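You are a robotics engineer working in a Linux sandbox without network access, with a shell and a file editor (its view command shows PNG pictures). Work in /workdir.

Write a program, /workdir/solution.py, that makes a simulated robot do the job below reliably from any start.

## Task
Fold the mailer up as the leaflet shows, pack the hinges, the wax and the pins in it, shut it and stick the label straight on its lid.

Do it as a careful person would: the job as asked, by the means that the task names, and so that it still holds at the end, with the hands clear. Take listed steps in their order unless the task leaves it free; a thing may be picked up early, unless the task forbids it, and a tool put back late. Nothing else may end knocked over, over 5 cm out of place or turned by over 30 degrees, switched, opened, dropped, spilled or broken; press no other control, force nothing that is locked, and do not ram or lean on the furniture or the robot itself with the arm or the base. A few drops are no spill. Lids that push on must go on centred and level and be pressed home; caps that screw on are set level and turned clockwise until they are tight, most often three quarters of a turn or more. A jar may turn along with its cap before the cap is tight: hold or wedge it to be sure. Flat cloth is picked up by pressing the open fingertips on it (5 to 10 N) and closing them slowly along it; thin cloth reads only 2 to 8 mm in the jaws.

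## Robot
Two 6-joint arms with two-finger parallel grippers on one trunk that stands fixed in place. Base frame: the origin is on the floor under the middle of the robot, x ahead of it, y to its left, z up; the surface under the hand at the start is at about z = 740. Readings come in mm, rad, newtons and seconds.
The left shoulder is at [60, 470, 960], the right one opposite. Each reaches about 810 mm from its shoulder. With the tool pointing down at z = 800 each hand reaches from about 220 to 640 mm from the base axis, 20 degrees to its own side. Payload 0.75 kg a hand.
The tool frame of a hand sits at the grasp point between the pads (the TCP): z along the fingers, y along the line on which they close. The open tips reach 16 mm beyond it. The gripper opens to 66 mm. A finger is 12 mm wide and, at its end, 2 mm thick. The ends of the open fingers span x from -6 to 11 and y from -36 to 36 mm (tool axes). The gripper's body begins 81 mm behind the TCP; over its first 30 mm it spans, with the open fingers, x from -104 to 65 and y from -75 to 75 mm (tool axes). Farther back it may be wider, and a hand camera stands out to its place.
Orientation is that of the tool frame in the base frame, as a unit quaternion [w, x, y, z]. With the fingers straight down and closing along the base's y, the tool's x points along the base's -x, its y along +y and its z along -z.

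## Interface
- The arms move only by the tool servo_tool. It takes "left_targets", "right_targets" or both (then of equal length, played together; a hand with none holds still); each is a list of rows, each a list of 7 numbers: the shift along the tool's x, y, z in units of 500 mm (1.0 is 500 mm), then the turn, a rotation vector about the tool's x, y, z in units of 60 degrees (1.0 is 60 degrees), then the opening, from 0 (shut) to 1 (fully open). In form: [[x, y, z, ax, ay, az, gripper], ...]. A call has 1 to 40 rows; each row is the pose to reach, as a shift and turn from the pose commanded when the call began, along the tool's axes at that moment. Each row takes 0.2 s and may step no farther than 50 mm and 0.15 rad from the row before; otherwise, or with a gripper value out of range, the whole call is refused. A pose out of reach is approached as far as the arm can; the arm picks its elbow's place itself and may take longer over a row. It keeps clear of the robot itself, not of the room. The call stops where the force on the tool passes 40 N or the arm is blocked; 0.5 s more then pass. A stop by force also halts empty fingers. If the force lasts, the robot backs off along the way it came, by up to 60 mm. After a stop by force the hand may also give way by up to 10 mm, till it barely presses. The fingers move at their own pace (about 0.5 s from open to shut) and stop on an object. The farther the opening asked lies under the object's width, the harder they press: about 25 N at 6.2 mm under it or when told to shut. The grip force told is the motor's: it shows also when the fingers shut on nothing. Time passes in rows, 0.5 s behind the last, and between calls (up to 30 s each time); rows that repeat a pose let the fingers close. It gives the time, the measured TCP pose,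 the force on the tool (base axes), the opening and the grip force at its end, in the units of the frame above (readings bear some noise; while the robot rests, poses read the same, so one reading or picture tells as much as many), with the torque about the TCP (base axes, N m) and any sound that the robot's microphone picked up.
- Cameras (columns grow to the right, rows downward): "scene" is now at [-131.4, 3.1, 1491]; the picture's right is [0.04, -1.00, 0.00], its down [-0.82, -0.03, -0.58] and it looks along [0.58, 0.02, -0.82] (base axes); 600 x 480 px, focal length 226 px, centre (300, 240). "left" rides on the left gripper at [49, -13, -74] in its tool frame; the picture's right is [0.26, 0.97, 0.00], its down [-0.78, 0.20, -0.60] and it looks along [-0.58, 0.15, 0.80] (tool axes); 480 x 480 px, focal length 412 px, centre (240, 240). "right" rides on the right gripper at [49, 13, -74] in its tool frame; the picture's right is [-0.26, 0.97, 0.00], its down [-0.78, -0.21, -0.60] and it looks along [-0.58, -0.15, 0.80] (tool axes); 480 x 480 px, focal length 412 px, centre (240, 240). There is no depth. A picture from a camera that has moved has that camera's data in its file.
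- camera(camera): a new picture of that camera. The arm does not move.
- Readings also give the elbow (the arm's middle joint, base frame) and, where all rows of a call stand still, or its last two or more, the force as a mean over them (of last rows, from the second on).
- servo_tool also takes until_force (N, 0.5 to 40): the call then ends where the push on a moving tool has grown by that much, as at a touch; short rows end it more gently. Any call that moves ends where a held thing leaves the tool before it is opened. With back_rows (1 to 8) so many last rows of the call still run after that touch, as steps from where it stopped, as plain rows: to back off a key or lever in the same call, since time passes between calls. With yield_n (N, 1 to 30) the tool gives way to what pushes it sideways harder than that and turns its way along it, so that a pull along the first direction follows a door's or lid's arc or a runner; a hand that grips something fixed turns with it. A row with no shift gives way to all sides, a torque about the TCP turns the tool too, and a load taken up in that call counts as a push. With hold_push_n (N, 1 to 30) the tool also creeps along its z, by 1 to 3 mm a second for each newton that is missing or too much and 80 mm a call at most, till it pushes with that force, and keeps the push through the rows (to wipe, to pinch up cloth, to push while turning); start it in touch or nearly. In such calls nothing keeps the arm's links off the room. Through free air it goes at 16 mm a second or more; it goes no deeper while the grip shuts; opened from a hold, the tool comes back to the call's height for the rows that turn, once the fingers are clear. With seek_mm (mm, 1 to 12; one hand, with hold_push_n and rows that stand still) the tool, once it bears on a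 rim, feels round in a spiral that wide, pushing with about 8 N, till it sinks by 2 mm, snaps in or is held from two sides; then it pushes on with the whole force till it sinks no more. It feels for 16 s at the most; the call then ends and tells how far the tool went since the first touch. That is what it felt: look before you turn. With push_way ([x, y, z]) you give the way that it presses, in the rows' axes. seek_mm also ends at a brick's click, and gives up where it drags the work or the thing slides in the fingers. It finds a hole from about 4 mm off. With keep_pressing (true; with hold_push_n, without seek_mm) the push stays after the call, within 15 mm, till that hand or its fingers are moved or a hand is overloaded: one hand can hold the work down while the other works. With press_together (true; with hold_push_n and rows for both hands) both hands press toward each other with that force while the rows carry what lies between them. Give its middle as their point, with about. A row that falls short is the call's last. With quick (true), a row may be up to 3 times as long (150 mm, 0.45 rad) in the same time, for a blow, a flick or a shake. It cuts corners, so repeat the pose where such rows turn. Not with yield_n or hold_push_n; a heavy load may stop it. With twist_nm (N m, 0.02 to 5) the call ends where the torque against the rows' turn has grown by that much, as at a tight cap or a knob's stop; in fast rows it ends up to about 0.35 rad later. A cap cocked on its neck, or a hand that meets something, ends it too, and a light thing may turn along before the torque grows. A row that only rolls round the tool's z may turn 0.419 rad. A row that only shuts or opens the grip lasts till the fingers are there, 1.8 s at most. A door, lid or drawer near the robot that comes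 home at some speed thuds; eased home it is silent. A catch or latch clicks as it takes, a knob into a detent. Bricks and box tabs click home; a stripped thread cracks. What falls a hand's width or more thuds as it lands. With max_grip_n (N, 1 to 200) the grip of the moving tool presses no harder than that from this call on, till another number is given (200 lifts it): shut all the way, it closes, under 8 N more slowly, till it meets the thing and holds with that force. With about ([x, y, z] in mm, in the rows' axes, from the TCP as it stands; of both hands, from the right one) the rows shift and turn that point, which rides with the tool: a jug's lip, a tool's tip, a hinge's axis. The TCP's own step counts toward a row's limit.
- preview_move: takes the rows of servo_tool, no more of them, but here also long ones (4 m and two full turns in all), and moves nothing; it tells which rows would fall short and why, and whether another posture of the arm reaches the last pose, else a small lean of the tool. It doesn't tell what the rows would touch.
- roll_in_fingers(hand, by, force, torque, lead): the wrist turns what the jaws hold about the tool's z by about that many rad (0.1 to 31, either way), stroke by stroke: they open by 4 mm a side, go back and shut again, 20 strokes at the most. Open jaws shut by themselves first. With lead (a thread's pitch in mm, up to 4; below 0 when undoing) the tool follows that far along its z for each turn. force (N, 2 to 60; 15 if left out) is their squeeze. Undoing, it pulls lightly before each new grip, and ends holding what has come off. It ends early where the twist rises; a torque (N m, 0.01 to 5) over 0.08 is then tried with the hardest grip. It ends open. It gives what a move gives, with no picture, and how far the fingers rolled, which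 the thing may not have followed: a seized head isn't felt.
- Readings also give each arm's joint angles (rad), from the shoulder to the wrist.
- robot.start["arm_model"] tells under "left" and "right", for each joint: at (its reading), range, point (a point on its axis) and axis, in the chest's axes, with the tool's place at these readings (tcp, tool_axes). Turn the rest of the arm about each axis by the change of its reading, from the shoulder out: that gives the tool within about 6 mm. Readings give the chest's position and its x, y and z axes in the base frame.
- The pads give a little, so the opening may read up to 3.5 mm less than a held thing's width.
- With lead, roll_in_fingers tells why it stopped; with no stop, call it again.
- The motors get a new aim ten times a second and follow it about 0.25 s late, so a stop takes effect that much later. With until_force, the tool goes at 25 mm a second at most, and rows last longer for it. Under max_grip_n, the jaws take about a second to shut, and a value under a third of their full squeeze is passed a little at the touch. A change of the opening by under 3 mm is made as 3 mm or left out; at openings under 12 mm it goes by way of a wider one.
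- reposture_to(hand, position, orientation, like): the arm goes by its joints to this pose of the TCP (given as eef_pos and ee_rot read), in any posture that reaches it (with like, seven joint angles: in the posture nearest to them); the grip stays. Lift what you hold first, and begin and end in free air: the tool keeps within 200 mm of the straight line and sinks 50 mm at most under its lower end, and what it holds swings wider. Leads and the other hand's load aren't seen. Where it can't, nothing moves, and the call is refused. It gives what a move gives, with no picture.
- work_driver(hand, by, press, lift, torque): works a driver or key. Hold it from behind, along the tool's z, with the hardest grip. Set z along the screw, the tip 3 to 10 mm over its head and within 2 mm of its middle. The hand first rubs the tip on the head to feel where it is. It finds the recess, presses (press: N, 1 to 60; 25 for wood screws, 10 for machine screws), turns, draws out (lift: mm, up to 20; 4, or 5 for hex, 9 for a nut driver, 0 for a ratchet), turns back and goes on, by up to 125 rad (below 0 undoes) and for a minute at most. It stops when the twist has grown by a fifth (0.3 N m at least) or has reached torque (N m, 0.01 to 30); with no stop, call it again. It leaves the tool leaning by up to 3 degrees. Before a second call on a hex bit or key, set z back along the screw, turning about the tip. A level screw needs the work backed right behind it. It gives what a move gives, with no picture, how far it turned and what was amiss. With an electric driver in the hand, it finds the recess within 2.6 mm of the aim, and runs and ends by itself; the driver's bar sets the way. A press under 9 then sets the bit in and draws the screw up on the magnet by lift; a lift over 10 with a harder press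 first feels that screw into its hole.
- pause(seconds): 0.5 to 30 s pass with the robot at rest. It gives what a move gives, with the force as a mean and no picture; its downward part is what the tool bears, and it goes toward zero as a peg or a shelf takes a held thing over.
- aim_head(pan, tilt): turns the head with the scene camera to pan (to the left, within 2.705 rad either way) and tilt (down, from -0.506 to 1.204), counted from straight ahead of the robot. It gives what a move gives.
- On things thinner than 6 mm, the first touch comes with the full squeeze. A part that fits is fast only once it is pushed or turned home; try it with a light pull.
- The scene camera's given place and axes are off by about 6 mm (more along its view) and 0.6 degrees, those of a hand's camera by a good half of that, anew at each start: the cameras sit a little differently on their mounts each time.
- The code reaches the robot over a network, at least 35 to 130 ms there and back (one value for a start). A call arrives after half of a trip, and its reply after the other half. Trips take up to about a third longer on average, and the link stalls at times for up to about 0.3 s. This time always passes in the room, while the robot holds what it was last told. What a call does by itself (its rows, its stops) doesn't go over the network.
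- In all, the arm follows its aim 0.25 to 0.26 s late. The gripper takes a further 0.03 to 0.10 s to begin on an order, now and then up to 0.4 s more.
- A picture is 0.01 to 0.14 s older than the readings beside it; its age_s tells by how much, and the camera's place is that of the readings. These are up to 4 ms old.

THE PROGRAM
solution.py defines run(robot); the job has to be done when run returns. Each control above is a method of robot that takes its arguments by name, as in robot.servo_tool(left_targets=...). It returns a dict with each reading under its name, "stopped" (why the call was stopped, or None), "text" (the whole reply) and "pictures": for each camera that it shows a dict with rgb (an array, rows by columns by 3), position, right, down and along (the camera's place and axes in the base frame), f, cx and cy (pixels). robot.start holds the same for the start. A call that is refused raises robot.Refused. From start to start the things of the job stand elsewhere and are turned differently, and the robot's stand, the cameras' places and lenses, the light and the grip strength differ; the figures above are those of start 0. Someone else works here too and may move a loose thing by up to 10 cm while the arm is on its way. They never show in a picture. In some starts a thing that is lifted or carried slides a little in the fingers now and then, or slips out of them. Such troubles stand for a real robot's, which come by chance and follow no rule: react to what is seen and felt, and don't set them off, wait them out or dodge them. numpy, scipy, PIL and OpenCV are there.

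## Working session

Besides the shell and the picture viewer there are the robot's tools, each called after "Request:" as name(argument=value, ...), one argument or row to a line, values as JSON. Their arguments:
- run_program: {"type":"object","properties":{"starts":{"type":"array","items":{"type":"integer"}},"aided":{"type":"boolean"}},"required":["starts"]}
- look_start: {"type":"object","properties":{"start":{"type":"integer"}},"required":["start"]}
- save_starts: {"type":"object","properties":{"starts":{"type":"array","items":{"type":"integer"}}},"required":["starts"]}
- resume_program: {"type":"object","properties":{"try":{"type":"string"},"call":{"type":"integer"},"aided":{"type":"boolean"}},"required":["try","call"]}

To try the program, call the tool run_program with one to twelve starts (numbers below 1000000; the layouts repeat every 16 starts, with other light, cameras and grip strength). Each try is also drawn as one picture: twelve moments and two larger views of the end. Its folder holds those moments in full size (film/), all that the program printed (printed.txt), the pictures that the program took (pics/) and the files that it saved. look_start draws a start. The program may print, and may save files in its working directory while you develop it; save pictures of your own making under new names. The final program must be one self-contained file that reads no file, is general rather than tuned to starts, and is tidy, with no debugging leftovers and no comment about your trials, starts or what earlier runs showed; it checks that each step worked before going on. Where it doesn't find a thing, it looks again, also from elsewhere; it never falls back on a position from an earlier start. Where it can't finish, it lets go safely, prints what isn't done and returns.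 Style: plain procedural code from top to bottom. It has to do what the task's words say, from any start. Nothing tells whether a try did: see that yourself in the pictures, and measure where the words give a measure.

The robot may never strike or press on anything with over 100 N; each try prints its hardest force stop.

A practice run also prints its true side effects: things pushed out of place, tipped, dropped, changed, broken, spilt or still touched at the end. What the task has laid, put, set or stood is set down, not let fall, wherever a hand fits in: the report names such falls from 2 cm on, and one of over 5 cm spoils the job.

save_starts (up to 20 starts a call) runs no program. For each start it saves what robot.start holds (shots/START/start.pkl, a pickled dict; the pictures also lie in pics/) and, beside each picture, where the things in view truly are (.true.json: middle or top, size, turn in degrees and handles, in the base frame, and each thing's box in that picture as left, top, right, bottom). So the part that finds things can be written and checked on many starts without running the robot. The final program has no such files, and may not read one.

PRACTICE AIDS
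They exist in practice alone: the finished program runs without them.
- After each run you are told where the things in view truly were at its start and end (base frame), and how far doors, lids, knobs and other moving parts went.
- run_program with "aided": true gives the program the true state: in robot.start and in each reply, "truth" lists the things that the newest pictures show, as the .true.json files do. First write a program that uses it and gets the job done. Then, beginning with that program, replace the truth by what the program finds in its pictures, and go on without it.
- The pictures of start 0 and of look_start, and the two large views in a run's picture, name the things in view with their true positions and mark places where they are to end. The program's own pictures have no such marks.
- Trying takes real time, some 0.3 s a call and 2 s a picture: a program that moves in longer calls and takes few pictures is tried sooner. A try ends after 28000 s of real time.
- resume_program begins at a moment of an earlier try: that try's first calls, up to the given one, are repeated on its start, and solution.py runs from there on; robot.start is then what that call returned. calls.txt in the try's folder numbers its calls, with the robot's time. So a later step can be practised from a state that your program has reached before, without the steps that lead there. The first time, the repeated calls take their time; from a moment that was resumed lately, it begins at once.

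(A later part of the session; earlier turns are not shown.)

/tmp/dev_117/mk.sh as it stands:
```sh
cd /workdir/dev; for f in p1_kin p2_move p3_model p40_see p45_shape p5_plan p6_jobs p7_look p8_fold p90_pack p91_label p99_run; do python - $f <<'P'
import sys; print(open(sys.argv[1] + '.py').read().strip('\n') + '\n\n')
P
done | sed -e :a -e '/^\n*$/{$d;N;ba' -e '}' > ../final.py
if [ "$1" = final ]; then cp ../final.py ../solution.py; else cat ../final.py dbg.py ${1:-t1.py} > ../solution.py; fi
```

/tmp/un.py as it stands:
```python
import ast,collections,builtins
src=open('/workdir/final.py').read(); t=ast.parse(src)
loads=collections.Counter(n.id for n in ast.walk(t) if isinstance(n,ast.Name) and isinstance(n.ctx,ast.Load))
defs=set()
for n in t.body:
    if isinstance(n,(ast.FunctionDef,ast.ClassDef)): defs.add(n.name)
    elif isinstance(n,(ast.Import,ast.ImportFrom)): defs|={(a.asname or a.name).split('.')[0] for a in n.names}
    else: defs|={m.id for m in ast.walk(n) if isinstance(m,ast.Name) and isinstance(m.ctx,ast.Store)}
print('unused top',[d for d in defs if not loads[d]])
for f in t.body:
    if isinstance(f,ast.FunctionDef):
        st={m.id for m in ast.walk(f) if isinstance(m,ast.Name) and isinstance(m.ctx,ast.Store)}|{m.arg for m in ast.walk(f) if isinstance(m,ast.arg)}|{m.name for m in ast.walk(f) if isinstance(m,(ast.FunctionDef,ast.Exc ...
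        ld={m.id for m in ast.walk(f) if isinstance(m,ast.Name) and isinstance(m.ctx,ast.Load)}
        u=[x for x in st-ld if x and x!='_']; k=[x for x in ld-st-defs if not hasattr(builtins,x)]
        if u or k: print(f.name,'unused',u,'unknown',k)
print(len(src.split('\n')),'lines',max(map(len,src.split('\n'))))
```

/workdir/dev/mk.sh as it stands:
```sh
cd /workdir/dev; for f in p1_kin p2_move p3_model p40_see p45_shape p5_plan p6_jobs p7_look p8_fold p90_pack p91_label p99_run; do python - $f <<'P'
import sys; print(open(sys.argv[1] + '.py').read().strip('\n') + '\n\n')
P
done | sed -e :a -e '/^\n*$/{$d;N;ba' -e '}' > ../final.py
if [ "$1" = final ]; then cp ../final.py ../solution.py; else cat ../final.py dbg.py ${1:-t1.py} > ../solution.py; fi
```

Request:
resume_program(
  try="126_start113",
  call=704,
  aided=true,
)

```text
start 113: the program ran to its end; ended at 2461 s after 227 calls; force stops 0; side effects: none; picture: runs/130_start113/film.png
truly, at the start (base frame, mm): mailer middle [317.0, 170.0, 741.0], turned -66.0 degrees; hinges middle [385.0, 534.0, 753.0], turned 21.0 degrees; mailer inside top [321.0, 172.0, 743.0], turned -66.0 degrees; wax middle [565.0, 501.0, 750.0], turned 4.0 degrees; pins middle [365.0, 408.0, 752.0], turned 164.0 degrees; label middle [471.0, -257.0, 815.0], turned -88.0 degrees; mailer right front ear middle [291.0, 29.0, 741.0], turned to -0.0 degrees (shut 90.0, open 0.0); mailer right outer wall middle [367.0, 54.0, 741.0], turned to -0.0 degrees (shut 90.0, open 0.0); mailer right wall top middle [380.0, 26.0, 741.0], turned to 0.0 degrees (shut 90.0, open 0.0); mailer front wall middle [242.0, 137.0, 741.0], turned to 0.0 degrees (shut 90.0, open 0.0); mailer right inner wall middle [392.0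, -2.0, 741.0], turned to 0.0 degrees (shut 90.0, open 0.0); mailer right back ear middle [438.0, 93.0, 741.0], turned to 0.0 degrees (shut 90.0, open 0.0); mailer back wall middle [392.0, 203.0, 741.0], turned to -0.0 degrees (shut 90.0, open 0.0); mailer left inner wall middle [242.0, 341.0, 741.0], turned to 0.0 degrees (shut 90.0, open 0.0); mailer left back ear middle [343.0, 311.0, 741.0], turned to 0.0 degrees (shut 90.0, open 0.0); mailer left wall top middle [254.0, 314.0, 741.0], turned to 0.0 degrees (shut 90.0, open 0.0)
truly, at the end (base frame, mm): mailer middle [409.0, 169.0, 741.0], turned -100.0 degrees; hinges middle [385.0, 534.0, 753.0], turned 21.0 degrees; mailer inside top [413.0, 168.0, 743.0], turned -100.0 degrees; wax middle [565.0, 501.0, 750.0], turned 4.0 degrees; pins middle [340.0, 619.0, 752.0], turned -180.0 degrees; label middle [471.0, -257.0, 815.0], turned -88.0 degrees; mailer left lid wing middle [510.0, 260.0, 841.0], turned to 0.0 degrees (shut 90.0, open 0.0); mailer tuck flap middle [526.0, 149.0, 907.0], turned to 20.1 degrees (shut 90.0, open 0.0); mailer left wall top middle [425.0, 263.0, 796.0], turned to 90.7 degrees (shut 90.0, open 0.0); mailer lid middle [492.0, 155.0, 840.0], turned to -33.1 degrees (shut 90.0, open 0.0); mailer left outer wall middle [425.0, 266.0, 769.0], turned to 89.5 degrees (shut 90.0, open 0.0); mailer left inner wall middle [424.0, 259.0, 769.0], turned to 88.6 degrees (shut 90.0, open 0.0); mailer back wall middle [463.0, 160.0, 769.0], turned to 89.2 degrees (shut 90.0, open 0.0); mailer front wall middle [356.0, 178.0, 769.0], turned to 89.6 degrees (shut 90.0, open 0.0); mailer right lid wing middle [474.0, 49.0, 841.0], turned to 0.1 degrees (shut 90.0, open 0.0); mailer right wall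 top middle [393.0, 75.0, 797.0], turned to 89.0 degrees (shut 90.0, open 0.0)
truly, parts that move: mailer right front ear turns from 90 (shut) to 0 (open) degrees: -0 at the start, -0 to 151.4 on the way, 89.5 at the end; mailer right outer wall turns from 90 (shut) to 0 (open) degrees: -0 at the start, -0 to 90.5 on the way, 89.5 at the end; mailer right wall top turns from 90 (shut) to 0 (open) degrees: 0 at the start, -2.2 to 98.1 on the way, 89 at the end; mailer front wall turns from 90 (shut) to 0 (open) degrees: 0 at the start, 0 to 89.8 on the way, 89.6 at the end; mailer right inner wall turns from 90 (shut) to 0 (open) degrees: 0 at the start, 0 to 105 on the way, 90.3 at the end; mailer right back ear turns from 90 (shut) to 0 (open) degrees: 0 at the start, 0 to 90.2 on the way, 89.5 at the end; mailer back wall turns from 90 (shut) to 0 (open) degrees: -0 at the start, -0 to 89.2 on the way, 89.2 at the end; mailer left inner wall turns from 90 (shut) to 0 (open) degrees: 0 at the start, 0 to 88.6 on the way, 88.6 at the end
Next step: g (+)
Next step: g (front ear+)
Next step: g (+)
```

```bash
cd /workdir; grep -v TEXT runs/130_start113/log.txt | cut -c1-180 | head -80; sh dev/mk.sh final; python /tmp/un.py; timeout 300 python dev/sim.py 0 | cut -c1-400
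```

```text
 704  RESUME 126_start113 704
 706  route 23 [ 455.  195. -105.]
 706  slide jaws 16 l 23/23 [ 455.  195. -105.]
 708  grip l 2.2 17.0
 718  seen l [-0.3  1.5  0.7] 2 (455 192 -106) front:88 back:88 lid:-33 tuck:20 i-:88 fe+:84 be+:89 i+:16 
 721  route 2 [ 455.  195. -105.]
 721  slide jaws 10 l 2/2 [ 455.  195. -105.]
 725  grip l 2.4 33.2
 736  seen l [-1.5  1.  -0. ] 2 (456 194 -105) front:88 back:88 lid:-33 tuck:20 i-:88 fe+:84 be+:89 i+?16 
 736  by right 0.84
 754  stroke 6N r e [ 0 -1 -2] F [ 7 -3  4] g 0 0 (454 202 -103) front:90 back:88 lid:-33 tuck:20 i-:88 fe+:85 be+:89 t+:13 i+:103
 766  seen l [-0.3  1.8 -0.4] 3 (453 202 -103) front:90 back:88 lid:-33 tuck:20 i-:88 fe+:84 be+:89 i+:59 | t+-5
 766  ROLL_SIDE ['+'] t=201
 766   FOLD_EAR ['front ear+'] t=201
 768    route 6 [410. 120. -90.]
 768    slide jaws 10 l 6/6 [410. 120. -90.]
 772    grip l 2.4 32.9
 782    seen l [-0.5  0.6  0. ] 2 (408 119 -90) front:90 back:88 lid:-33 tuck:20 i-:88 fe+:84 be+:89 i+?59 
 782    by right 0.35
 800    stroke 1N r e [2 1 0] F [ 5 -4  3] g 0 0 (408 119 -90) front:90 back:88 lid?-33 tuck?20 i-:88 fe+:150 be+:89 i+:81
 811   seen l [0.8 2.  0.1] 3 (406 121 -90) front:90 back:88 lid:-33 tuck:20 i-:88 fe+:90 be+:89 i+:59 
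 811   RAISE_SIDE ['+'] t=370
 813    route 4 [410.  165.  -97.5]
 813    slide jaws 10 l 4/4 [410.  165.  -97.5]
 819    grip l 2.4 32.7
 830    seen l [0.1 0.7 0.5] 2 (409 165 -98) front:90 back:88 lid:-33 tuck:20 i-:88 fe+:90 be+:89 i+?59 
 830    by right 0.45
 842    grip r 2.2 19.3
 843    w j r [179   2  41] [-1  1  1] F [-1  1  0] g2/19 l [-35 -12   2] [-1 -2 -1] F [ 2  3 20] g0/26 | [1 0] -1
 845     w t r [177   2  53] [ 0  1 -2] F [-4  2 -6] g2/20 l [-35 -12   2] [-1 -2 -1] F [ 2  2 21] g0/25 | [1 0] -1
 847     w t r [172   1  65] [ 1  0 -5] F [-4  0 -8] g2/19 l [-35 -12   2] [-1 -2 -1] F [ 3  1 21] g0/26 | [1 0] -1
 849     w t r [162  -2  81] [ 1 -3 -1] F [ 2 -3 -7] g2/19 l [-35 -12   2] [ 0 -2 -1] F [ 2  0 22] g0/25 | [ 1 -1] -1
 851     w t r [151  -2  91] [ 2 -3 -1] F [ 5 -5 -3] g2/19 l [-35 -12   2] [ 0 -2 -1] F [ 3  2 19] g0/26 | [ 1 -1] -1 w+0
 853     w t r [136  -2 100] [ 1 -3  0] F [ 8 -6 -3] g2/19 l [-35 -12   2] [-1 -2 -1] F [ 3  3 18] g0/26 | [ 1 -1] -1 w+0
 855     w t r [134  -2 100] [ 0 -3  0] F [ 7 -7 -3] g2/20 l [-35 -12   2] [-1 -2 -1] F [ 2  3 18] g0/25 | [ 1 -1] -1 w+0
 857     w t r [130  -1 102] [-4 -2  2] F [ 1 -2  2] g2/20 l [-35 -12   2] [-1 -2 -1] F [ 2  4 18] g0/26 | [ 1 -1] -1 w+0
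 859     w t r [131  -1 101] [-3 -2  2] F [-2 -2  3] g2/20 l [-35 -12   2] [-1 -2 -1] F [ 3  3 18] g0/26 | [ 1 -1] -1 w+0
 861     w t r [135  -1 100] [ 1 -2  0] F [ 2 -2 -3] g2/19 l [-35 -12   2] [-1 -2 -1] F [ 2  1 19] g0/26 | [ 1 -1] -1 w+0
 862    stroke 3N r e [ 1 -2  0] F [ 2 -2 -3] g 2 19 (408 165 -98) front:90 back:88 lid?-33 tuck?20 i-:88 fe+?90 be+?89 o+:67 i+:8
 865    w m r [162  -1  80] [ 1 -2 -2] F [-7  4 -2] g2/20 l [-35 -12   2] [-1 -2 -1] F [ 1  2 23] g0/26 | [1 0] -1
 867    w j r [162   1  80] [ 1  0 -2] F [-7  4 -3] g30/0 l [-35 -12   2] [-1 -2 -1] F [ 1  2 20] g0/26 | [1 0] -1
 877   seen l [0.1 1.5 0.3] 3 (407 166 -98) front:90 back:88 lid:-33 tuck:20 i-:89 fe+:90 be+:89 o+:35 i+:31 
 877   by right 0.53
 880   eased 15 -13.1 20.9
 899   stroke 4N r e [1 0 0] F [-1 -1 10] g 0 26 (407 166 -98) front:90 back?88 lid?-33 tuck?20 i-:89 i+:89
 911   ! None ['heard: click, click']
 912   grip l 12.5 32.2
 931  seen l [-0.9  0.1  0.6] 3 (409 169 -100) front:90 back:89 lid:-33 tuck:20 i-:89 i+:90 
 931  END t=705 (409 169 -100) front:90 back:89 lid:-33 tuck:20 i-:89 i+:90
unused top ['run']
2381 lines 195
Next step: pinch up (tuck)
Next step: pinch up (front)
Next step: pinch up (inner-, inner+)
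Next step: pinch up (inner-)
Next step: fold ear (back ear-, front ear-, back ear+, front ear+)
Next step: fold ear (front ear-, back ear+, front ear+)
Next step: fold ear (front ear-, front ear+)
Next step: fold ear (front ear-)
Next step: roll side (-, +)
Next step: square up (front, back)
Next step: roll side (+)
Next step: fold wing (wing-, wing+)
Next step: fold wing (wing-)
0 48s 13 (345,48,-8) p>(410,-15,23) pinL4 bacL4 j~(380,75,-83) p~(380,75,-120) pinL4 j>(365,60,-150) froL3 j>(320,0,-90) pinR7 pinL8 earL6 j~(395,15,60) earL3 j>(395,30,83) earL5 j~(380,-30,-120) j>(380,-45,-105) earL5 squR0 rolL9 j>(380,-105,90) rolL5 winL8 j>(365,60,-60) winL4 pack j>(365,15,-30) tucL6 tucR8 preR1 f>(455,75,-30) lab8 preL5
```

Request:
run_program(
  starts=[144,145,146,147,148,149,150,151,152,153,154,155],
)

```text
start 144: the program ran to its end; ended at 3581 s after 1339 calls; force stops 0; side effects: none; picture: runs/131_start144/film.png
truly, at the start (base frame, mm): mailer middle [345.0, 48.0, 741.0], turned -8.0 degrees; hinges middle [341.0, 455.0, 753.0], turned 104.0 degrees; mailer inside top [345.0, 52.0, 743.0], turned -8.0 degrees; wax middle [566.0, 404.0, 750.0], turned 119.0 degrees; pins middle [239.0, 336.0, 752.0], turned 27.0 degrees; label middle [502.0, -200.0, 815.0], turned -127.0 degrees; mailer tuck flap middle [380.0, 283.0, 741.0], turned to -0.0 degrees (shut 90.0, open 0.0); mailer front wall middle [333.0, -33.0, 741.0], turned to 0.0 degrees (shut 90.0, open 0.0); mailer left front ear middle [216.0, -14.0, 741.0], turned to -0.0 degrees (shut 90.0, open 0.0); mailer left outer wall middle [220.0, 66.0, 741.0], turned to -0.0 degrees (shut 90.0, open 0.0); mailer back wall middle [357.0, 128.0, 741.0], turned to -0.0 degrees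 (shut 90.0, open 0.0); mailer left back ear middle [239.0, 144.0, 741.0], turned to 0.0 degrees (shut 90.0, open 0.0); mailer lid middle [368.0, 207.0, 741.0], turned to -0.0 degrees (shut 90.0, open 0.0); mailer left lid wing middle [263.0, 224.0, 741.0], turned to 0.0 degrees (shut 90.0, open 0.0); mailer right front ear middle [450.0, -49.0, 741.0], turned to -0.0 degrees (shut 90.0, open 0.0); mailer right outer wall middle [469.0, 29.0, 741.0], turned to -0.0 degrees (shut 90.0, open 0.0)
truly, at the end (base frame, mm): label middle [415.0, 114.0, 796.0], turned -67.0 degrees; mailer left wall top middle [371.0, 218.0, 797.0], turned to 86.1 degrees (shut 90.0, open 0.0); mailer left outer wall middle [369.0, 221.0, 769.0], turned to 89.5 degrees (shut 90.0, open 0.0); mailer left inner wall middle [372.0, 214.0, 770.0], turned to 93.1 degrees (shut 90.0, open 0.0); mailer left lid wing middle [375.0, 209.0, 774.0], turned to 93.2 degrees (shut 90.0, open 0.0)
truly, parts that move: mailer tuck flap turns from 90 (shut) to 0 (open) degrees: -0 at the start, -0 to 118.1 on the way, 88 at the end; mailer front wall turns from 90 (shut) to 0 (open) degrees: 0 at the start, 0 to 141.3 on the way, 89.4 at the end; mailer left front ear turns from 90 (shut) to 0 (open) degrees: -0 at the start, -13.6 to 144.9 on the way, 89.5 at the end; mailer left outer wall turns from 90 (shut) to 0 (open) degrees: -0 at the start, -0.1 to 90.5 on the way, 89.5 at the end; mailer back wall turns from 90 (shut) to 0 (open) degrees: -0 at the start, -0 to 150 on the way, 91 at the end; mailer left back ear turns from 90 (shut) to 0 (open) degrees: 0 at the start, -41.4 to 148.9 on the way, 89.5 at the end; mailer lid turns from 90 (shut) to 0 (open) degrees: -0 at the start, -63.6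 to 91.5 on the way, 91.5 at the end; mailer left lid wing turns from 90 (shut) to 0 (open) degrees: 0 at the start, 0 to 159.5 on the way, 93.2 at the end
Next step: fold back (back)
Next step: pinch up (tuck)
Next step: fold front (front)
Next step: pinch up (front)
Next step: pinch up (inner-, inner+)
Next step: pinch up (inner-)
Next step: fold ear (back ear-, front ear-, back ear+, front ear+)
Next step: fold ear (front ear-, back ear+, front ear+)
Next step: fold ear (back ear+, front ear+)
Next step: fold ear (front ear+)
Next step: roll side (-, +)
Next step: square up (front, back)
Next step: roll side (+)
Next step: fold wing (wing-, wing+)
Next step: fold wing (wing-)
Next step: fold tuck (tuck)
Next step: tuck in (lid)
Done: the mailer is folded, packed, shut and labelled.

start 145: the program ran to its end; ended at 3216 s after 1195 calls; force stops 0; side effects: none; picture: runs/131_start145/film.png
truly, at the start (base frame, mm): mailer middle [317.0, 170.0, 741.0], turned -66.0 degrees; hinges middle [385.0, 534.0, 753.0], turned 21.0 degrees; mailer inside top [321.0, 172.0, 743.0], turned -66.0 degrees; wax middle [565.0, 501.0, 750.0], turned 4.0 degrees; pins middle [365.0, 408.0, 752.0], turned 164.0 degrees; label middle [471.0, -257.0, 815.0], turned -88.0 degrees; mailer right front ear middle [291.0, 29.0, 741.0], turned to -0.0 degrees (shut 90.0, open 0.0); mailer front wall middle [242.0, 137.0, 741.0], turned to 0.0 degrees (shut 90.0, open 0.0); mailer right outer wall middle [367.0, 54.0, 741.0], turned to -0.0 degrees (shut 90.0, open 0.0); mailer right wall top middle [380.0, 26.0, 741.0], turned to 0.0 degrees (shut 90.0, open 0.0); mailer right inner wall middle [392.0, -2.0, 741.0], turned to 0.0 degrees (shut 90.0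, open 0.0); mailer right back ear middle [438.0, 93.0, 741.0], turned to 0.0 degrees (shut 90.0, open 0.0); mailer left lid wing middle [423.0, 333.0, 741.0], turned to 0.0 degrees (shut 90.0, open 0.0); mailer left back ear middle [343.0, 311.0, 741.0], turned to 0.0 degrees (shut 90.0, open 0.0); mailer back wall middle [392.0, 203.0, 741.0], turned to -0.0 degrees (shut 90.0, open 0.0); mailer left inner wall middle [242.0, 341.0, 741.0], turned to 0.0 degrees (shut 90.0, open 0.0)
truly, at the end (base frame, mm): label middle [387.0, 23.0, 796.0], turned 42.0 degrees
truly, parts that move: mailer right front ear turns from 90 (shut) to 0 (open) degrees: -0 at the start, -36.3 to 147.9 on the way, 89.5 at the end; mailer front wall turns from 90 (shut) to 0 (open) degrees: 0 at the start, -0.4 to 148.7 on the way, 89.3 at the end; mailer right outer wall turns from 90 (shut) to 0 (open) degrees: -0 at the start, -0.1 to 90.5 on the way, 89.5 at the end; mailer right wall top turns from 90 (shut) to 0 (open) degrees: 0 at the start, -0.1 to 98.4 on the way, 90.2 at the end; mailer right inner wall turns from 90 (shut) to 0 (open) degrees: 0 at the start, 0 to 110.5 on the way, 89.1 at the end; mailer right back ear turns from 90 (shut) to 0 (open) degrees: 0 at the start, -32.1 to 154.1 on the way, 89.5 at the end; mailer left lid wing turns from 90 (shut) to 0 (open) degrees: 0 at the start, 0 to 159.6 on the way, 93.7 at the end; mailer left back ear turns from 90 (shut) to 0 (open) degrees: 0 at the start, -32.1 to 149.2 on the way, 89.5 at the end
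Next step: fold back (back)
Next step: pinch up (tuck)
Next step: fold front (front)
Next step: pinch up (front)
Next step: pinch up (front)
Next step: pinch up (inner-, inner+)
Next step: pinch up (inner+)
Next step: fold ear (back ear-, front ear-, back ear+, front ear+)
Next step: fold ear (front ear-, back ear+, front ear+)
Next step: fold ear (back ear+, front ear+)
Next step: fold ear (front ear+)
Next step: roll side (-, +)
Next step: square up (front, back)
Next step: roll side (+)
Next step: fold wing (wing-, wing+)
Next step: fold wing (wing-)
Next step: fold tuck (tuck)
Next step: tuck in (lid)
Done: the mailer is folded, packed, shut and labelled.

start 146: the program ran to its end; ended at 3878 s after 1441 calls; force stops 1, the hardest at 40 N; side effects: none; picture: runs/131_start146/film.png
truly, at the start (base frame, mm): mailer middle [393.0, 126.0, 741.0], turned -75.0 degrees; hinges middle [579.0, 581.0, 753.0], turned -132.0 degrees; mailer inside top [397.0, 127.0, 743.0], turned -75.0 degrees; wax middle [558.0, 397.0, 750.0], turned 50.0 degrees; pins middle [452.0, 448.0, 752.0], turned 141.0 degrees; label middle [493.0, -284.0, 815.0], turned -55.0 degrees; mailer right front ear middle [347.0, -9.0, 741.0], turned to -0.0 degrees (shut 90.0, open 0.0); mailer front wall middle [315.0, 105.0, 741.0], turned to 0.0 degrees (shut 90.0, open 0.0); mailer right outer wall middle [426.0, 4.0, 741.0], turned to -0.0 degrees (shut 90.0, open 0.0); mailer right wall top middle [434.0, -25.0, 741.0], turned to 0.0 degrees (shut 90.0, open 0.0); mailer right inner wall middle [442.0, -55.0, 741.0], turned to 0.0 degrees (shut 90.0, open 0.0); mailer left front ear middle [285.0, 220.0, 741.0], turned to -0.0 degrees (shut 90.0, open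 0.0); mailer left inner wall middle [344.0, 307.0, 741.0], turned to 0.0 degrees (shut 90.0, open 0.0); mailer left wall top middle [352.0, 278.0, 741.0], turned to 0.0 degrees (shut 90.0, open 0.0); mailer left outer wall middle [360.0, 248.0, 741.0], turned to -0.0 degrees (shut 90.0, open 0.0); mailer right back ear middle [501.0, 33.0, 741.0], turned to 0.0 degrees (shut 90.0, open 0.0)
truly, at the end (base frame, mm): label middle [434.0, 22.0, 796.0], turned 47.0 degrees
truly, parts that move: mailer right front ear turns from 90 (shut) to 0 (open) degrees: -0 at the start, -27.9 to 146.9 on the way, 89.5 at the end; mailer front wall turns from 90 (shut) to 0 (open) degrees: 0 at the start, -0.6 to 146.4 on the way, 89.3 at the end; mailer right outer wall turns from 90 (shut) to 0 (open) degrees: -0 at the start, -0.1 to 90.5 on the way, 89.5 at the end; mailer right wall top turns from 90 (shut) to 0 (open) degrees: 0 at the start, -8.8 to 98.2 on the way, 89.2 at the end; mailer right inner wall turns from 90 (shut) to 0 (open) degrees: 0 at the start, -0.1 to 106.2 on the way, 90.1 at the end; mailer left front ear turns from 90 (shut) to 0 (open) degrees: -0 at the start, -27.9 to 144.4 on the way, 89.5 at the end; mailer left inner wall turns from 90 (shut) to 0 (open) degrees: 0 at the start, 0 to 110.6 on the way, 91.1 at the end; mailer left wall top turns from 90 (shut) to 0 (open) degrees: 0 at the start, -0.6 to 94.5 on the way, 88.1 at the end
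Next step: fold back (back)
Next step: pinch up (tuck)
Next step: fold front (front)
Next step: pinch up (front)
Next step: pinch up (front)
Backing out: stopped in row 12 (left hand): the force on the tool passed its limit at 40 N (the readings are from after the stop); the commanded pose is now the measured one
Next step: pinch up (front)
Next step: fold front (front)
Next step: pinch up (inner-, inner+)
Next step: pinch up (inner-)
Next step: fold ear (back ear-, front ear-, back ear+, front ear+)
Next step: fold ear (front ear-, back ear+, front ear+)
Next step: fold ear (front ear-, front ear+)
Next step: fold ear (front ear-)
Next step: roll side (-, +)
Next step: square up (back)
Next step: roll side (+)
Next step: fold wing (wing-, wing+)
Next step: fold wing (wing-)
Next step: fold tuck (tuck)
Next step: tuck in (lid)
Next step: tuck in (lid)
Done: the mailer is folded, packed, shut and labelled.

start 147: the program ran to its end; ended at 3652 s after 1402 calls; force stops 1, the hardest at 40 N; side effects: none; picture: runs/131_start147/film.png
truly, at the start (base frame, mm): mailer middle [448.0, 137.0, 741.0], turned 110.0 degrees; hinges middle [301.0, 553.0, 753.0], turned 128.0 degrees; mailer inside top [444.0, 136.0, 743.0], turned 110.0 degrees; wax middle [636.0, 245.0, 750.0], turned -154.0 degrees; pins middle [385.0, 406.0, 752.0], turned -34.0 degrees; label middle [379.0, -279.0, 815.0], turned -61.0 degrees; mailer left lid wing middle [332.0, -18.0, 741.0], turned to 0.0 degrees (shut 90.0, open 0.0); mailer lid middle [296.0, 83.0, 741.0], turned to -0.0 degrees (shut 90.0, open 0.0); mailer tuck flap middle [224.0, 57.0, 741.0], turned to -0.0 degrees (shut 90.0, open 0.0); mailer left back ear middle [413.0, -1.0, 741.0],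 turned to 0.0 degrees (shut 90.0, open 0.0); mailer back wall middle [371.0, 110.0, 741.0], turned to -0.0 degrees (shut 90.0, open 0.0); mailer right lid wing middle [259.0, 183.0, 741.0], turned to 0.0 degrees (shut 90.0, open 0.0); mailer left outer wall middle [491.0, 19.0, 741.0], turned to -0.0 degrees (shut 90.0, open 0.0); mailer left wall top middle [501.0, -10.0, 741.0], turned to 0.0 degrees (shut 90.0, open 0.0); mailer left inner wall middle [511.0, -39.0, 741.0], turned to 0.0 degrees (shut 90.0, open 0.0); mailer right back ear middle [333.0, 222.0, 741.0], turned to 0.0 degrees (shut 90.0, open 0.0)
truly, at the end (base frame, mm): label middle [378.0, 29.0, 796.0], turned 46.0 degrees; label feeder middle [421.0, -255.0, 777.0], turned -61.0 degrees
truly, parts that move: mailer left lid wing turns from 90 (shut) to 0 (open) degrees: 0 at the start, 0 to 159.1 on the way, 92.8 at the end; mailer lid turns from 90 (shut) to 0 (open) degrees: -0 at the start, -61.4 to 91.5 on the way, 91.2 at the end; mailer tuck flap turns from 90 (shut) to 0 (open) degrees: -0 at the start, -0 to 127.4 on the way, 88.3 at the end; mailer left back ear turns from 90 (shut) to 0 (open) degrees: 0 at the start, -38.7 to 147.2 on the way, 89.5 at the end; mailer back wall turns from 90 (shut) to 0 (open) degrees: -0 at the start, -0 to 149.5 on the way, 91.3 at the end; mailer right lid wing turns from 90 (shut) to 0 (open) degrees: 0 at the start, 0 to 157.7 on the way, 91.6 at the end; mailer left outer wall turns from 90 (shut) to 0 (open) degrees: -0 at the start, -0.1 to 91.5 on the way, 89.5 at the end; mailer left wall top turns from 90 (shut) to 0 (open) degrees: 0 at the start, -1.2 to 95.9 on the way, 86.2 at the end
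Next step: fold back (back)
Next step: pinch up (tuck)
Next step: fold front (front)
Next step: pinch up (front)
Next step: pinch up (front)
Backing out: stopped in row 12 (left hand): the force on the tool passed its limit at 40 N (the readings are from after the stop); the commanded pose is now the measured one
Next step: fold front (front)
Next step: pinch up (inner-, inner+)
Next step: pinch up (inner-)
Next step: fold ear (back ear-, front ear-, back ear+, front ear+)
Next step: fold ear (front ear-, back ear+, front ear+)
Next step: fold ear (back ear+, front ear+)
Next step: fold ear (front ear+)
Next step: roll side (-, +)
Next step: square up (front, back)
Next step: roll side (+)
Next step: fold wing (wing-, wing+)
Next step: fold wing (wing-)
Next step: fold tuck (tuck)
Next step: tuck in (lid)
Done: the mailer is folded, packed, shut and labelled.

start 148: the program ran to its end; ended at 3913 s after 1435 calls; force stops 0; side effects: none; picture: runs/131_start148/film.png
truly, at the start (base frame, mm): mailer middle [399.0, -9.0, 741.0], turned -4.0 degrees; hinges middle [354.0, 420.0, 753.0], turned -125.0 degrees; mailer inside top [400.0, -5.0, 743.0], turned -4.0 degrees; wax middle [537.0, 419.0, 750.0], turned 21.0 degrees; pins middle [606.0, 245.0, 752.0], turned -73.0 degrees; label middle [392.0, -232.0, 815.0], turned -113.0 degrees; mailer tuck flap middle [416.0, 228.0, 741.0], turned to -0.0 degrees (shut 90.0, open 0.0); mailer front wall middle [394.0, -90.0, 741.0], turned to 0.0 degrees (shut 90.0, open 0.0); mailer left front ear middle [276.0, -81.0, 741.0], turned to -0.0 degrees (shut 90.0, open 0.0); mailer left outer wall middle [274.0, 0.0, 741.0], turned to -0.0 degrees (shut 90.0, open 0.0); mailer left wall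 top middle [243.0, 2.0, 741.0], turned to 0.0 degrees (shut 90.0, open 0.0); mailer back wall middle [405.0, 73.0, 741.0], turned to -0.0 degrees (shut 90.0, open 0.0); mailer left back ear middle [287.0, 79.0, 741.0], turned to 0.0 degrees (shut 90.0, open 0.0); mailer left inner wall middle [213.0, 4.0, 741.0], turned to 0.0 degrees (shut 90.0, open 0.0); mailer lid middle [411.0, 152.0, 741.0], turned to -0.0 degrees (shut 90.0, open 0.0); mailer right front ear middle [512.0, -97.0, 741.0], turned to -0.0 degrees (shut 90.0, open 0.0)
truly, at the end (base frame, mm): label middle [375.0, 41.0, 796.0], turned 43.0 degrees; label feeder middle [436.0, -251.0, 777.0], turned -113.0 degrees
truly, parts that move: mailer tuck flap turns from 90 (shut) to 0 (open) degrees: -0 at the start, -0 to 134.4 on the way, 88.1 at the end; mailer front wall turns from 90 (shut) to 0 (open) degrees: 0 at the start, 0 to 142.1 on the way, 89.3 at the end; mailer left front ear turns from 90 (shut) to 0 (open) degrees: -0 at the start, -16.1 to 143.4 on the way, 89.5 at the end; mailer left outer wall turns from 90 (shut) to 0 (open) degrees: -0 at the start, -0.1 to 90.5 on the way, 89.6 at the end; mailer left wall top turns from 90 (shut) to 0 (open) degrees: 0 at the start, -7.2 to 83.4 on the way, 80.1 at the end; mailer back wall turns from 90 (shut) to 0 (open) degrees: -0 at the start, -0 to 145.1 on the way, 91.1 at the end; mailer left back ear turns from 90 (shut) to 0 (open) degrees: 0 at the start, -24.5 to 145.4 on the way, 89.5 at the end; mailer left inner wall turns from 90 (shut) to 0 (open) degrees: 0 at the start, -0.1 to 109.5 on the way, 99.1 at the end
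Next step: fold back (back)
Next step: pinch up (tuck)
Next step: fold front (front)
Next step: pinch up (front)
Next step: pinch up (front)
Next step: pinch up (inner-, inner+)
Next step: pinch up (inner-)
Next step: fold ear (back ear-, front ear-, back ear+, front ear+)
Next step: fold ear (front ear-, back ear+, front ear+)
Next step: fold ear (back ear+, front ear+)
Next step: fold ear (front ear+)
Next step: roll side (-, +)
Next step: square up (back)
Next step: roll side (+)
Next step: fold wing (wing-, wing+)
Next step: fold wing (wing-)
Next step: fold tuck (tuck)
Next step: tuck in (lid)
Done: the mailer is folded, packed, shut and labelled.

start 149: the program ran to its end; ended at 3779 s after 1416 calls; force stops 0; side effects: none; picture: runs/131_start149/film.png
truly, at the start (base frame, mm): mailer middle [440.0, 143.0, 741.0], turned -162.0 degrees; hinges middle [358.0, 380.0, 753.0], turned 4.0 degrees; mailer inside top [441.0, 139.0, 743.0], turned -162.0 degrees; wax middle [607.0, 484.0, 750.0], turned -135.0 degrees; pins middle [469.0, 517.0, 752.0], turned -40.0 degrees; label middle [424.0, -258.0, 815.0], turned -106.0 degrees; mailer right back ear middle [352.0, 30.0, 741.0], turned to 0.0 degrees (shut 90.0, open 0.0); mailer right inner wall middle [262.0, 84.0, 741.0], turned to -0.0 degrees (shut 90.0, open 0.0); mailer right wall top middle [291.0, 94.0, 741.0], turned to -0.0 degrees (shut 90.0, open 0.0); mailer right lid wing middle [389.0, -45.0, 741.0], turned to 0.0 degrees (shut 90.0, open 0.0); mailer right outer wall middle [320.0, 103.0, 741.0], turned to -0.0 degrees (shut 90.0, open 0.0); mailer back wall middle [465.0, 65.0, 741.0], turned to -0.0 degrees (shut 90.0, open 0.0); mailer right front ear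 middle [302.0, 182.0, 741.0], turned to -0.0 degrees (shut 90.0, open 0.0); mailer lid middle [490.0, -11.0, 741.0], turned to -0.0 degrees (shut 90.0, open 0.0); mailer front wall middle [414.0, 220.0, 741.0], turned to 0.0 degrees (shut 90.0, open 0.0); mailer tuck flap middle [514.0, -83.0, 741.0], turned to -0.0 degrees (shut 90.0, open 0.0)
truly, at the end (base frame, mm): label middle [434.0, 32.0, 796.0], turned 38.0 degrees; label feeder middle [470.0, -271.0, 777.0], turned -106.0 degrees
truly, parts that move: mailer right back ear turns from 90 (shut) to 0 (open) degrees: 0 at the start, -22.7 to 149.5 on the way, 89.5 at the end; mailer right inner wall turns from 90 (shut) to 0 (open) degrees: -0 at the start, -0.1 to 106.8 on the way, 89.9 at the end; mailer right wall top turns from 90 (shut) to 0 (open) degrees: -0 at the start, -0.1 to 98 on the way, 89.3 at the end; mailer right lid wing turns from 90 (shut) to 0 (open) degrees: 0 at the start, -0.8 to 154.7 on the way, 88.9 at the end; mailer right outer wall turns from 90 (shut) to 0 (open) degrees: -0 at the start, -0.1 to 90.5 on the way, 89.5 at the end; mailer back wall turns from 90 (shut) to 0 (open) degrees: -0 at the start, -0 to 144.5 on the way, 91.2 at the end; mailer right front ear turns from 90 (shut) to 0 (open) degrees: -0 at the start, -11.9 to 144 on the way, 89.5 at the end; mailer lid turns from 90 (shut) to 0 (open) degrees: -0 at the start, -56.5 to 91.5 on the way, 91.3 at the end
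Next step: fold back (back)
Next step: pinch up (tuck)
Next step: fold front (front)
Next step: pinch up (front)
Next step: fold front (front)
Next step: pinch up (inner-, inner+)
Next step: pinch up (inner-)
Next step: fold ear (back ear-, front ear-, back ear+, front ear+)
Next step: fold ear (front ear-, back ear+, front ear+)
Next step: fold ear (back ear+, front ear+)
Next step: fold ear (front ear+)
Next step: roll side (-, +)
Next step: square up (front, back)
Next step: roll side (+)
Next step: fold wing (wing-, wing+)
Next step: fold wing (wing-)
Next step: fold tuck (tuck)
Next step: tuck in (lid)
Done: the mailer is folded, packed, shut and labelled.

start 150: the program ran to its end; ended at 3965 s after 1454 calls; force stops 1, the hardest at 40 N; side effects: none; picture: runs/131_start150/film.png
truly, at the start (base frame, mm): mailer middle [355.0, 154.0, 741.0], turned -102.0 degrees; hinges middle [371.0, 436.0, 753.0], turned -55.0 degrees; mailer inside top [359.0, 153.0, 743.0], turned -102.0 degrees; wax middle [602.0, 279.0, 750.0], turned -65.0 degrees; pins middle [589.0, 411.0, 752.0], turned -58.0 degrees; label middle [395.0, -213.0, 815.0], turned -122.0 degrees; mailer right wall top middle [323.0, 1.0, 741.0], turned to 0.0 degrees (shut 90.0, open 0.0); mailer right inner wall middle [317.0, -29.0, 741.0], turned to 0.0 degrees (shut 90.0, open 0.0); mailer right outer wall middle [329.0, 31.0, 741.0], turned to -0.0 degrees (shut 90.0, open 0.0); mailer right front ear middle [252.0, 55.0, 741.0], turned to -0.0 degrees (shut 90.0, open 0.0); mailer right back ear middle [409.0, 22.0, 741.0], turned to 0.0 degrees (shut 90.0, open 0.0); mailer front wall middle [276.0, 171.0, 741.0], turned to 0.0 degrees (shut 90.0, open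 0.0); mailer back wall middle [435.0, 137.0, 741.0], turned to -0.0 degrees (shut 90.0, open 0.0); mailer right lid wing middle [492.0, 16.0, 741.0], turned to 0.0 degrees (shut 90.0, open 0.0); mailer left front ear middle [301.0, 287.0, 741.0], turned to -0.0 degrees (shut 90.0, open 0.0); mailer left inner wall middle [394.0, 337.0, 741.0], turned to 0.0 degrees (shut 90.0, open 0.0)
truly, at the end (base frame, mm): label middle [417.0, 57.0, 796.0], turned -70.0 degrees; label feeder middle [435.0, -239.0, 777.0], turned -122.0 degrees; mailer left wall top middle [375.0, 161.0, 797.0], turned to 84.4 degrees (shut 90.0, open 0.0)
truly, parts that move: mailer right wall top turns from 90 (shut) to 0 (open) degrees: 0 at the start, -0.6 to 98.1 on the way, 85.6 at the end; mailer right inner wall turns from 90 (shut) to 0 (open) degrees: 0 at the start, 0 to 107.6 on the way, 93.6 at the end; mailer right outer wall turns from 90 (shut) to 0 (open) degrees: -0 at the start, -0.1 to 90.5 on the way, 89.5 at the end; mailer right front ear turns from 90 (shut) to 0 (open) degrees: -0 at the start, -16.9 to 147 on the way, 89.5 at the end; mailer right back ear turns from 90 (shut) to 0 (open) degrees: 0 at the start, -51 to 146.8 on the way, 89.5 at the end; mailer front wall turns from 90 (shut) to 0 (open) degrees: 0 at the start, 0 to 142.4 on the way, 89.4 at the end; mailer back wall turns from 90 (shut) to 0 (open) degrees: -0 at the start, -0 to 152.8 on the way, 91 at the end; mailer right lid wing turns from 90 (shut) to 0 (open) degrees: 0 at the start, 0 to 170.1 on the way, 88.9 at the end
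Next step: fold back (back)
Next step: pinch up (tuck)
Next step: fold front (front)
Next step: pinch up (front)
Next step: pinch up (front)
Backing out: stopped in row 13 (left hand): the force on the tool passed its limit at 40 N (the readings are from after the stop); the commanded pose is now the measured one
Next step: pinch up (front)
Next step: pinch up (front)
Next step: pinch up (inner-, inner+)
Next step: pinch up (inner-)
Next step: fold ear (back ear-, front ear-, back ear+, front ear+)
Next step: fold ear (front ear-, back ear+, front ear+)
Next step: fold ear (back ear+, front ear+)
Next step: fold ear (front ear+)
Next step: roll side (-, +)
Next step: square up (back)
Next step: roll side (+)
Next step: fold wing (wing-, wing+)
Next step: fold wing (wing-)
Next step: fold tuck (tuck)
Next step: tuck in (lid)
Done: the mailer is folded, packed, shut and labelled.

start 151: the program ran to its end; ended at 3867 s after 1460 calls; force stops 1, the hardest at 42 N; side effects: none; picture: runs/131_start151/film.png
truly, at the start (base frame, mm): mailer middle [365.0, 29.0, 741.0], turned -107.0 degrees; hinges middle [320.0, 397.0, 753.0], turned -41.0 degrees; mailer inside top [369.0, 28.0, 743.0], turned -107.0 degrees; wax middle [482.0, 465.0, 750.0], turned -83.0 degrees; pins middle [619.0, 186.0, 752.0], turned 80.0 degrees; label middle [417.0, -301.0, 815.0], turned -75.0 degrees; mailer right front ear middle [253.0, -61.0, 741.0], turned to -0.0 degrees (shut 90.0, open 0.0); mailer right outer wall middle [327.0, -92.0, 741.0], turned to -0.0 degrees (shut 90.0, open 0.0); mailer front wall middle [287.0, 53.0, 741.0], turned to 0.0 degrees (shut 90.0, open 0.0); mailer right wall top middle [318.0, -121.0, 741.0], turned to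 0.0 degrees (shut 90.0, open 0.0); mailer right inner wall middle [309.0, -150.0, 741.0], turned to 0.0 degrees (shut 90.0, open 0.0); mailer right back ear middle [406.0, -108.0, 741.0], turned to 0.0 degrees (shut 90.0, open 0.0); mailer back wall middle [443.0, 4.0, 741.0], turned to -0.0 degrees (shut 90.0, open 0.0); mailer left front ear middle [324.0, 166.0, 741.0], turned to -0.0 degrees (shut 90.0, open 0.0); mailer left outer wall middle [402.0, 149.0, 741.0], turned to -0.0 degrees (shut 90.0, open 0.0); mailer right lid wing middle [488.0, -122.0, 741.0], turned to 0.0 degrees (shut 90.0, open 0.0)
truly, at the end (base frame, mm): label middle [397.0, 38.0, 796.0], turned 52.0 degrees; label feeder middle [465.0, -285.0, 777.0], turned -77.0 degrees
truly, parts that move: mailer right front ear turns from 90 (shut) to 0 (open) degrees: -0 at the start, -23.8 to 149.8 on the way, 89.5 at the end; mailer right outer wall turns from 90 (shut) to 0 (open) degrees: -0 at the start, -0.1 to 90.5 on the way, 89.5 at the end; mailer front wall turns from 90 (shut) to 0 (open) degrees: 0 at the start, 0 to 144.8 on the way, 89.3 at the end; mailer right wall top turns from 90 (shut) to 0 (open) degrees: 0 at the start, -0.1 to 98.6 on the way, 90.7 at the end; mailer right inner wall turns from 90 (shut) to 0 (open) degrees: 0 at the start, 0 to 105.1 on the way, 88.6 at the end; mailer right back ear turns from 90 (shut) to 0 (open) degrees: 0 at the start, -33.2 to 145.9 on the way, 89.5 at the end; mailer back wall turns from 90 (shut) to 0 (open) degrees: -0 at the start, -0 to 148.1 on the way, 91.1 at the end; mailer left front ear turns from 90 (shut) to 0 (open) degrees: -0 at the start, -23.8 to 144.9 on the way, 89.5 at the end
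Next step: fold back (back)
Next step: pinch up (tuck)
Next step: fold front (front)
Next step: pinch up (front)
Next step: pinch up (front)
Next step: pinch up (inner-, inner+)
Next step: pinch up (inner-)
Next step: fold ear (back ear-, front ear-, back ear+, front ear+)
Next step: fold ear (back ear-, front ear-, front ear+)
Next step: fold ear (front ear-, front ear+)
Next step: fold ear (front ear+)
Next step: roll side (-, +)
Next step: square up (back)
Next step: roll side (+)
Next step: fold wing (wing-, wing+)
Next step: fold wing (wing-)
Next step: fold tuck (tuck)
Next step: tuck in (lid)
Next step: press lid (lid)
Done: the mailer is folded, packed, shut and labelled.

start 152: the program ran to its end; ended at 4110 s after 1612 calls; force stops 1, the hardest at 40 N; side effects: none; picture: runs/131_start152/film.png
truly, at the start (base frame, mm): mailer middle [457.0, 205.0, 741.0], turned -54.0 degrees; hinges middle [466.0, 449.0, 753.0], turned -93.0 degrees; mailer inside top [460.0, 207.0, 743.0], turned -54.0 degrees; wax middle [438.0, 547.0, 750.0], turned -149.0 degrees; pins middle [391.0, 452.0, 752.0], turned 157.0 degrees; label middle [513.0, -208.0, 815.0], turned -53.0 degrees; mailer front wall middle [391.0, 157.0, 741.0], turned to 0.0 degrees (shut 90.0, open 0.0); mailer right front ear middle [461.0, 62.0, 741.0], turned to -0.0 degrees (shut 90.0, open 0.0); mailer left inner wall middle [348.0, 357.0, 741.0], turned to 0.0 degrees (shut 90.0, open 0.0); mailer left front ear middle [323.0, 254.0, 741.0], turned to -0.0 degrees (shut 90.0, open 0.0); mailer left wall top middle [366.0, 332.0, 741.0], turned to 0.0 degrees (shut 90.0, open 0.0); mailer left back ear middle [453.0, 348.0, 741.0], turned to 0.0 degrees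 (shut 90.0, open 0.0); mailer left outer wall middle [384.0, 307.0, 741.0], turned to -0.0 degrees (shut 90.0, open 0.0); mailer left lid wing middle [527.0, 386.0, 741.0], turned to 0.0 degrees (shut 90.0, open 0.0); mailer right outer wall middle [530.0, 102.0, 741.0], turned to -0.0 degrees (shut 90.0, open 0.0); mailer right wall top middle [548.0, 77.0, 741.0], turned to 0.0 degrees (shut 90.0, open 0.0)
truly, at the end (base frame, mm): label middle [429.0, 104.0, 796.0], turned -67.0 degrees; mailer left wall top middle [383.0, 211.0, 796.0], turned to 93.4 degrees (shut 90.0, open 0.0); mailer left outer wall middle [382.0, 214.0, 769.0], turned to 89.5 degrees (shut 90.0, open 0.0); mailer left inner wall middle [385.0, 208.0, 769.0], turned to 85.9 degrees (shut 90.0, open 0.0); mailer left lid wing middle [387.0, 203.0, 774.0], turned to 93.0 degrees (shut 90.0, open 0.0)
truly, parts that move: mailer front wall turns from 90 (shut) to 0 (open) degrees: 0 at the start, -3.6 to 141.6 on the way, 89.4 at the end; mailer right front ear turns from 90 (shut) to 0 (open) degrees: -0 at the start, -14.3 to 146.3 on the way, 89.5 at the end; mailer left inner wall turns from 90 (shut) to 0 (open) degrees: 0 at the start, -0.2 to 110.7 on the way, 85.9 at the end; mailer left front ear turns from 90 (shut) to 0 (open) degrees: -0 at the start, -14.3 to 145.1 on the way, 89.5 at the end; mailer left wall top turns from 90 (shut) to 0 (open) degrees: 0 at the start, -8.2 to 95 on the way, 93.4 at the end; mailer left back ear turns from 90 (shut) to 0 (open) degrees: 0 at the start, -30.5 to 151.6 on the way, 89.5 at the end; mailer left outer wall turns from 90 (shut) to 0 (open) degrees: -0 at the start, -0.1 to 91 on the way, 89.5 at the end; mailer left lid wing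 turns from 90 (shut) to 0 (open) degrees: 0 at the start, -0.2 to 161.3 on the way, 93 at the end
Next step: fold back (back)
Next step: pinch up (tuck)
Next step: fold front (front)
Next step: pinch up (front)
Next step: pinch up (front)
Next step: pinch up (inner-, inner+)
Next step: pinch up (inner-)
Next step: fold ear (back ear-, front ear-, back ear+, front ear+)
Next step: fold ear (front ear-, back ear+, front ear+)
Next step: fold ear (back ear+, front ear+)
Next step: fold ear (front ear+)
Next step: roll side (-, +)
Next step: square up (back)
Backing out: stopped in row 1 (left hand): the force on the tool passed its limit at 40 N (the readings are from after the stop); the commanded pose is now the measured one
Next step: roll side (-, +)
Next step: roll side (+)
Next step: fold wing (wing-, wing+)
Next step: fold wing (wing-)
Next step: fold tuck (tuck)
Next step: tuck in (lid)
Done: the mailer is folded, packed, shut and labelled.

start 153: the program ran to its end; ended at 3692 s after 1394 calls; force stops 0; side effects: none; picture: runs/131_start153/film.png
truly, at the start (base frame, mm): mailer middle [417.0, 105.0, 741.0], turned 42.0 degrees; hinges middle [267.0, 508.0, 753.0], turned 62.0 degrees; mailer inside top [415.0, 108.0, 743.0], turned 42.0 degrees; wax middle [584.0, 463.0, 750.0], turned -83.0 degrees; pins middle [488.0, 398.0, 752.0], turned 18.0 degrees; label middle [400.0, -210.0, 815.0], turned -74.0 degrees; mailer left wall top middle [302.0, -1.0, 741.0], turned to 0.0 degrees (shut 90.0, open 0.0); mailer left outer wall middle [324.0, 20.0, 741.0], turned to -0.0 degrees (shut 90.0, open 0.0); mailer left inner wall middle [279.0, -21.0, 741.0], turned to 0.0 degrees (shut 90.0, open 0.0); mailer left back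 ear middle [276.0, 84.0, 741.0], turned to 0.0 degrees (shut 90.0, open 0.0); mailer left front ear middle [384.0, -34.0, 741.0], turned to -0.0 degrees (shut 90.0, open 0.0); mailer left lid wing middle [229.0, 153.0, 741.0], turned to 0.0 degrees (shut 90.0, open 0.0); mailer back wall middle [362.0, 166.0, 741.0], turned to -0.0 degrees (shut 90.0, open 0.0); mailer front wall middle [472.0, 45.0, 741.0], turned to 0.0 degrees (shut 90.0, open 0.0); mailer right lid wing middle [387.0, 297.0, 741.0], turned to 0.0 degrees (shut 90.0, open 0.0); mailer lid middle [309.0, 224.0, 741.0], turned to -0.0 degrees (shut 90.0, open 0.0)
truly, at the end (base frame, mm): label middle [423.0, 152.0, 796.0], turned -25.0 degrees; cubby divider middle [380.0, -709.0, 778.0], turned 0.0 degrees; mailer left wall top middle [317.0, 194.0, 797.0], turned to 82.4 degrees (shut 90.0, open 0.0); mailer left outer wall middle [314.0, 196.0, 769.0], turned to 89.5 degrees (shut 90.0, open 0.0); mailer left inner wall middle [321.0, 193.0, 770.0], turned to 96.8 degrees (shut 90.0, open 0.0); cubby divider middle [380.0, -751.0, 778.0], turned 0.0 degrees; divider block middle [380.0, -730.0, 751.0], turned -90.0 degrees
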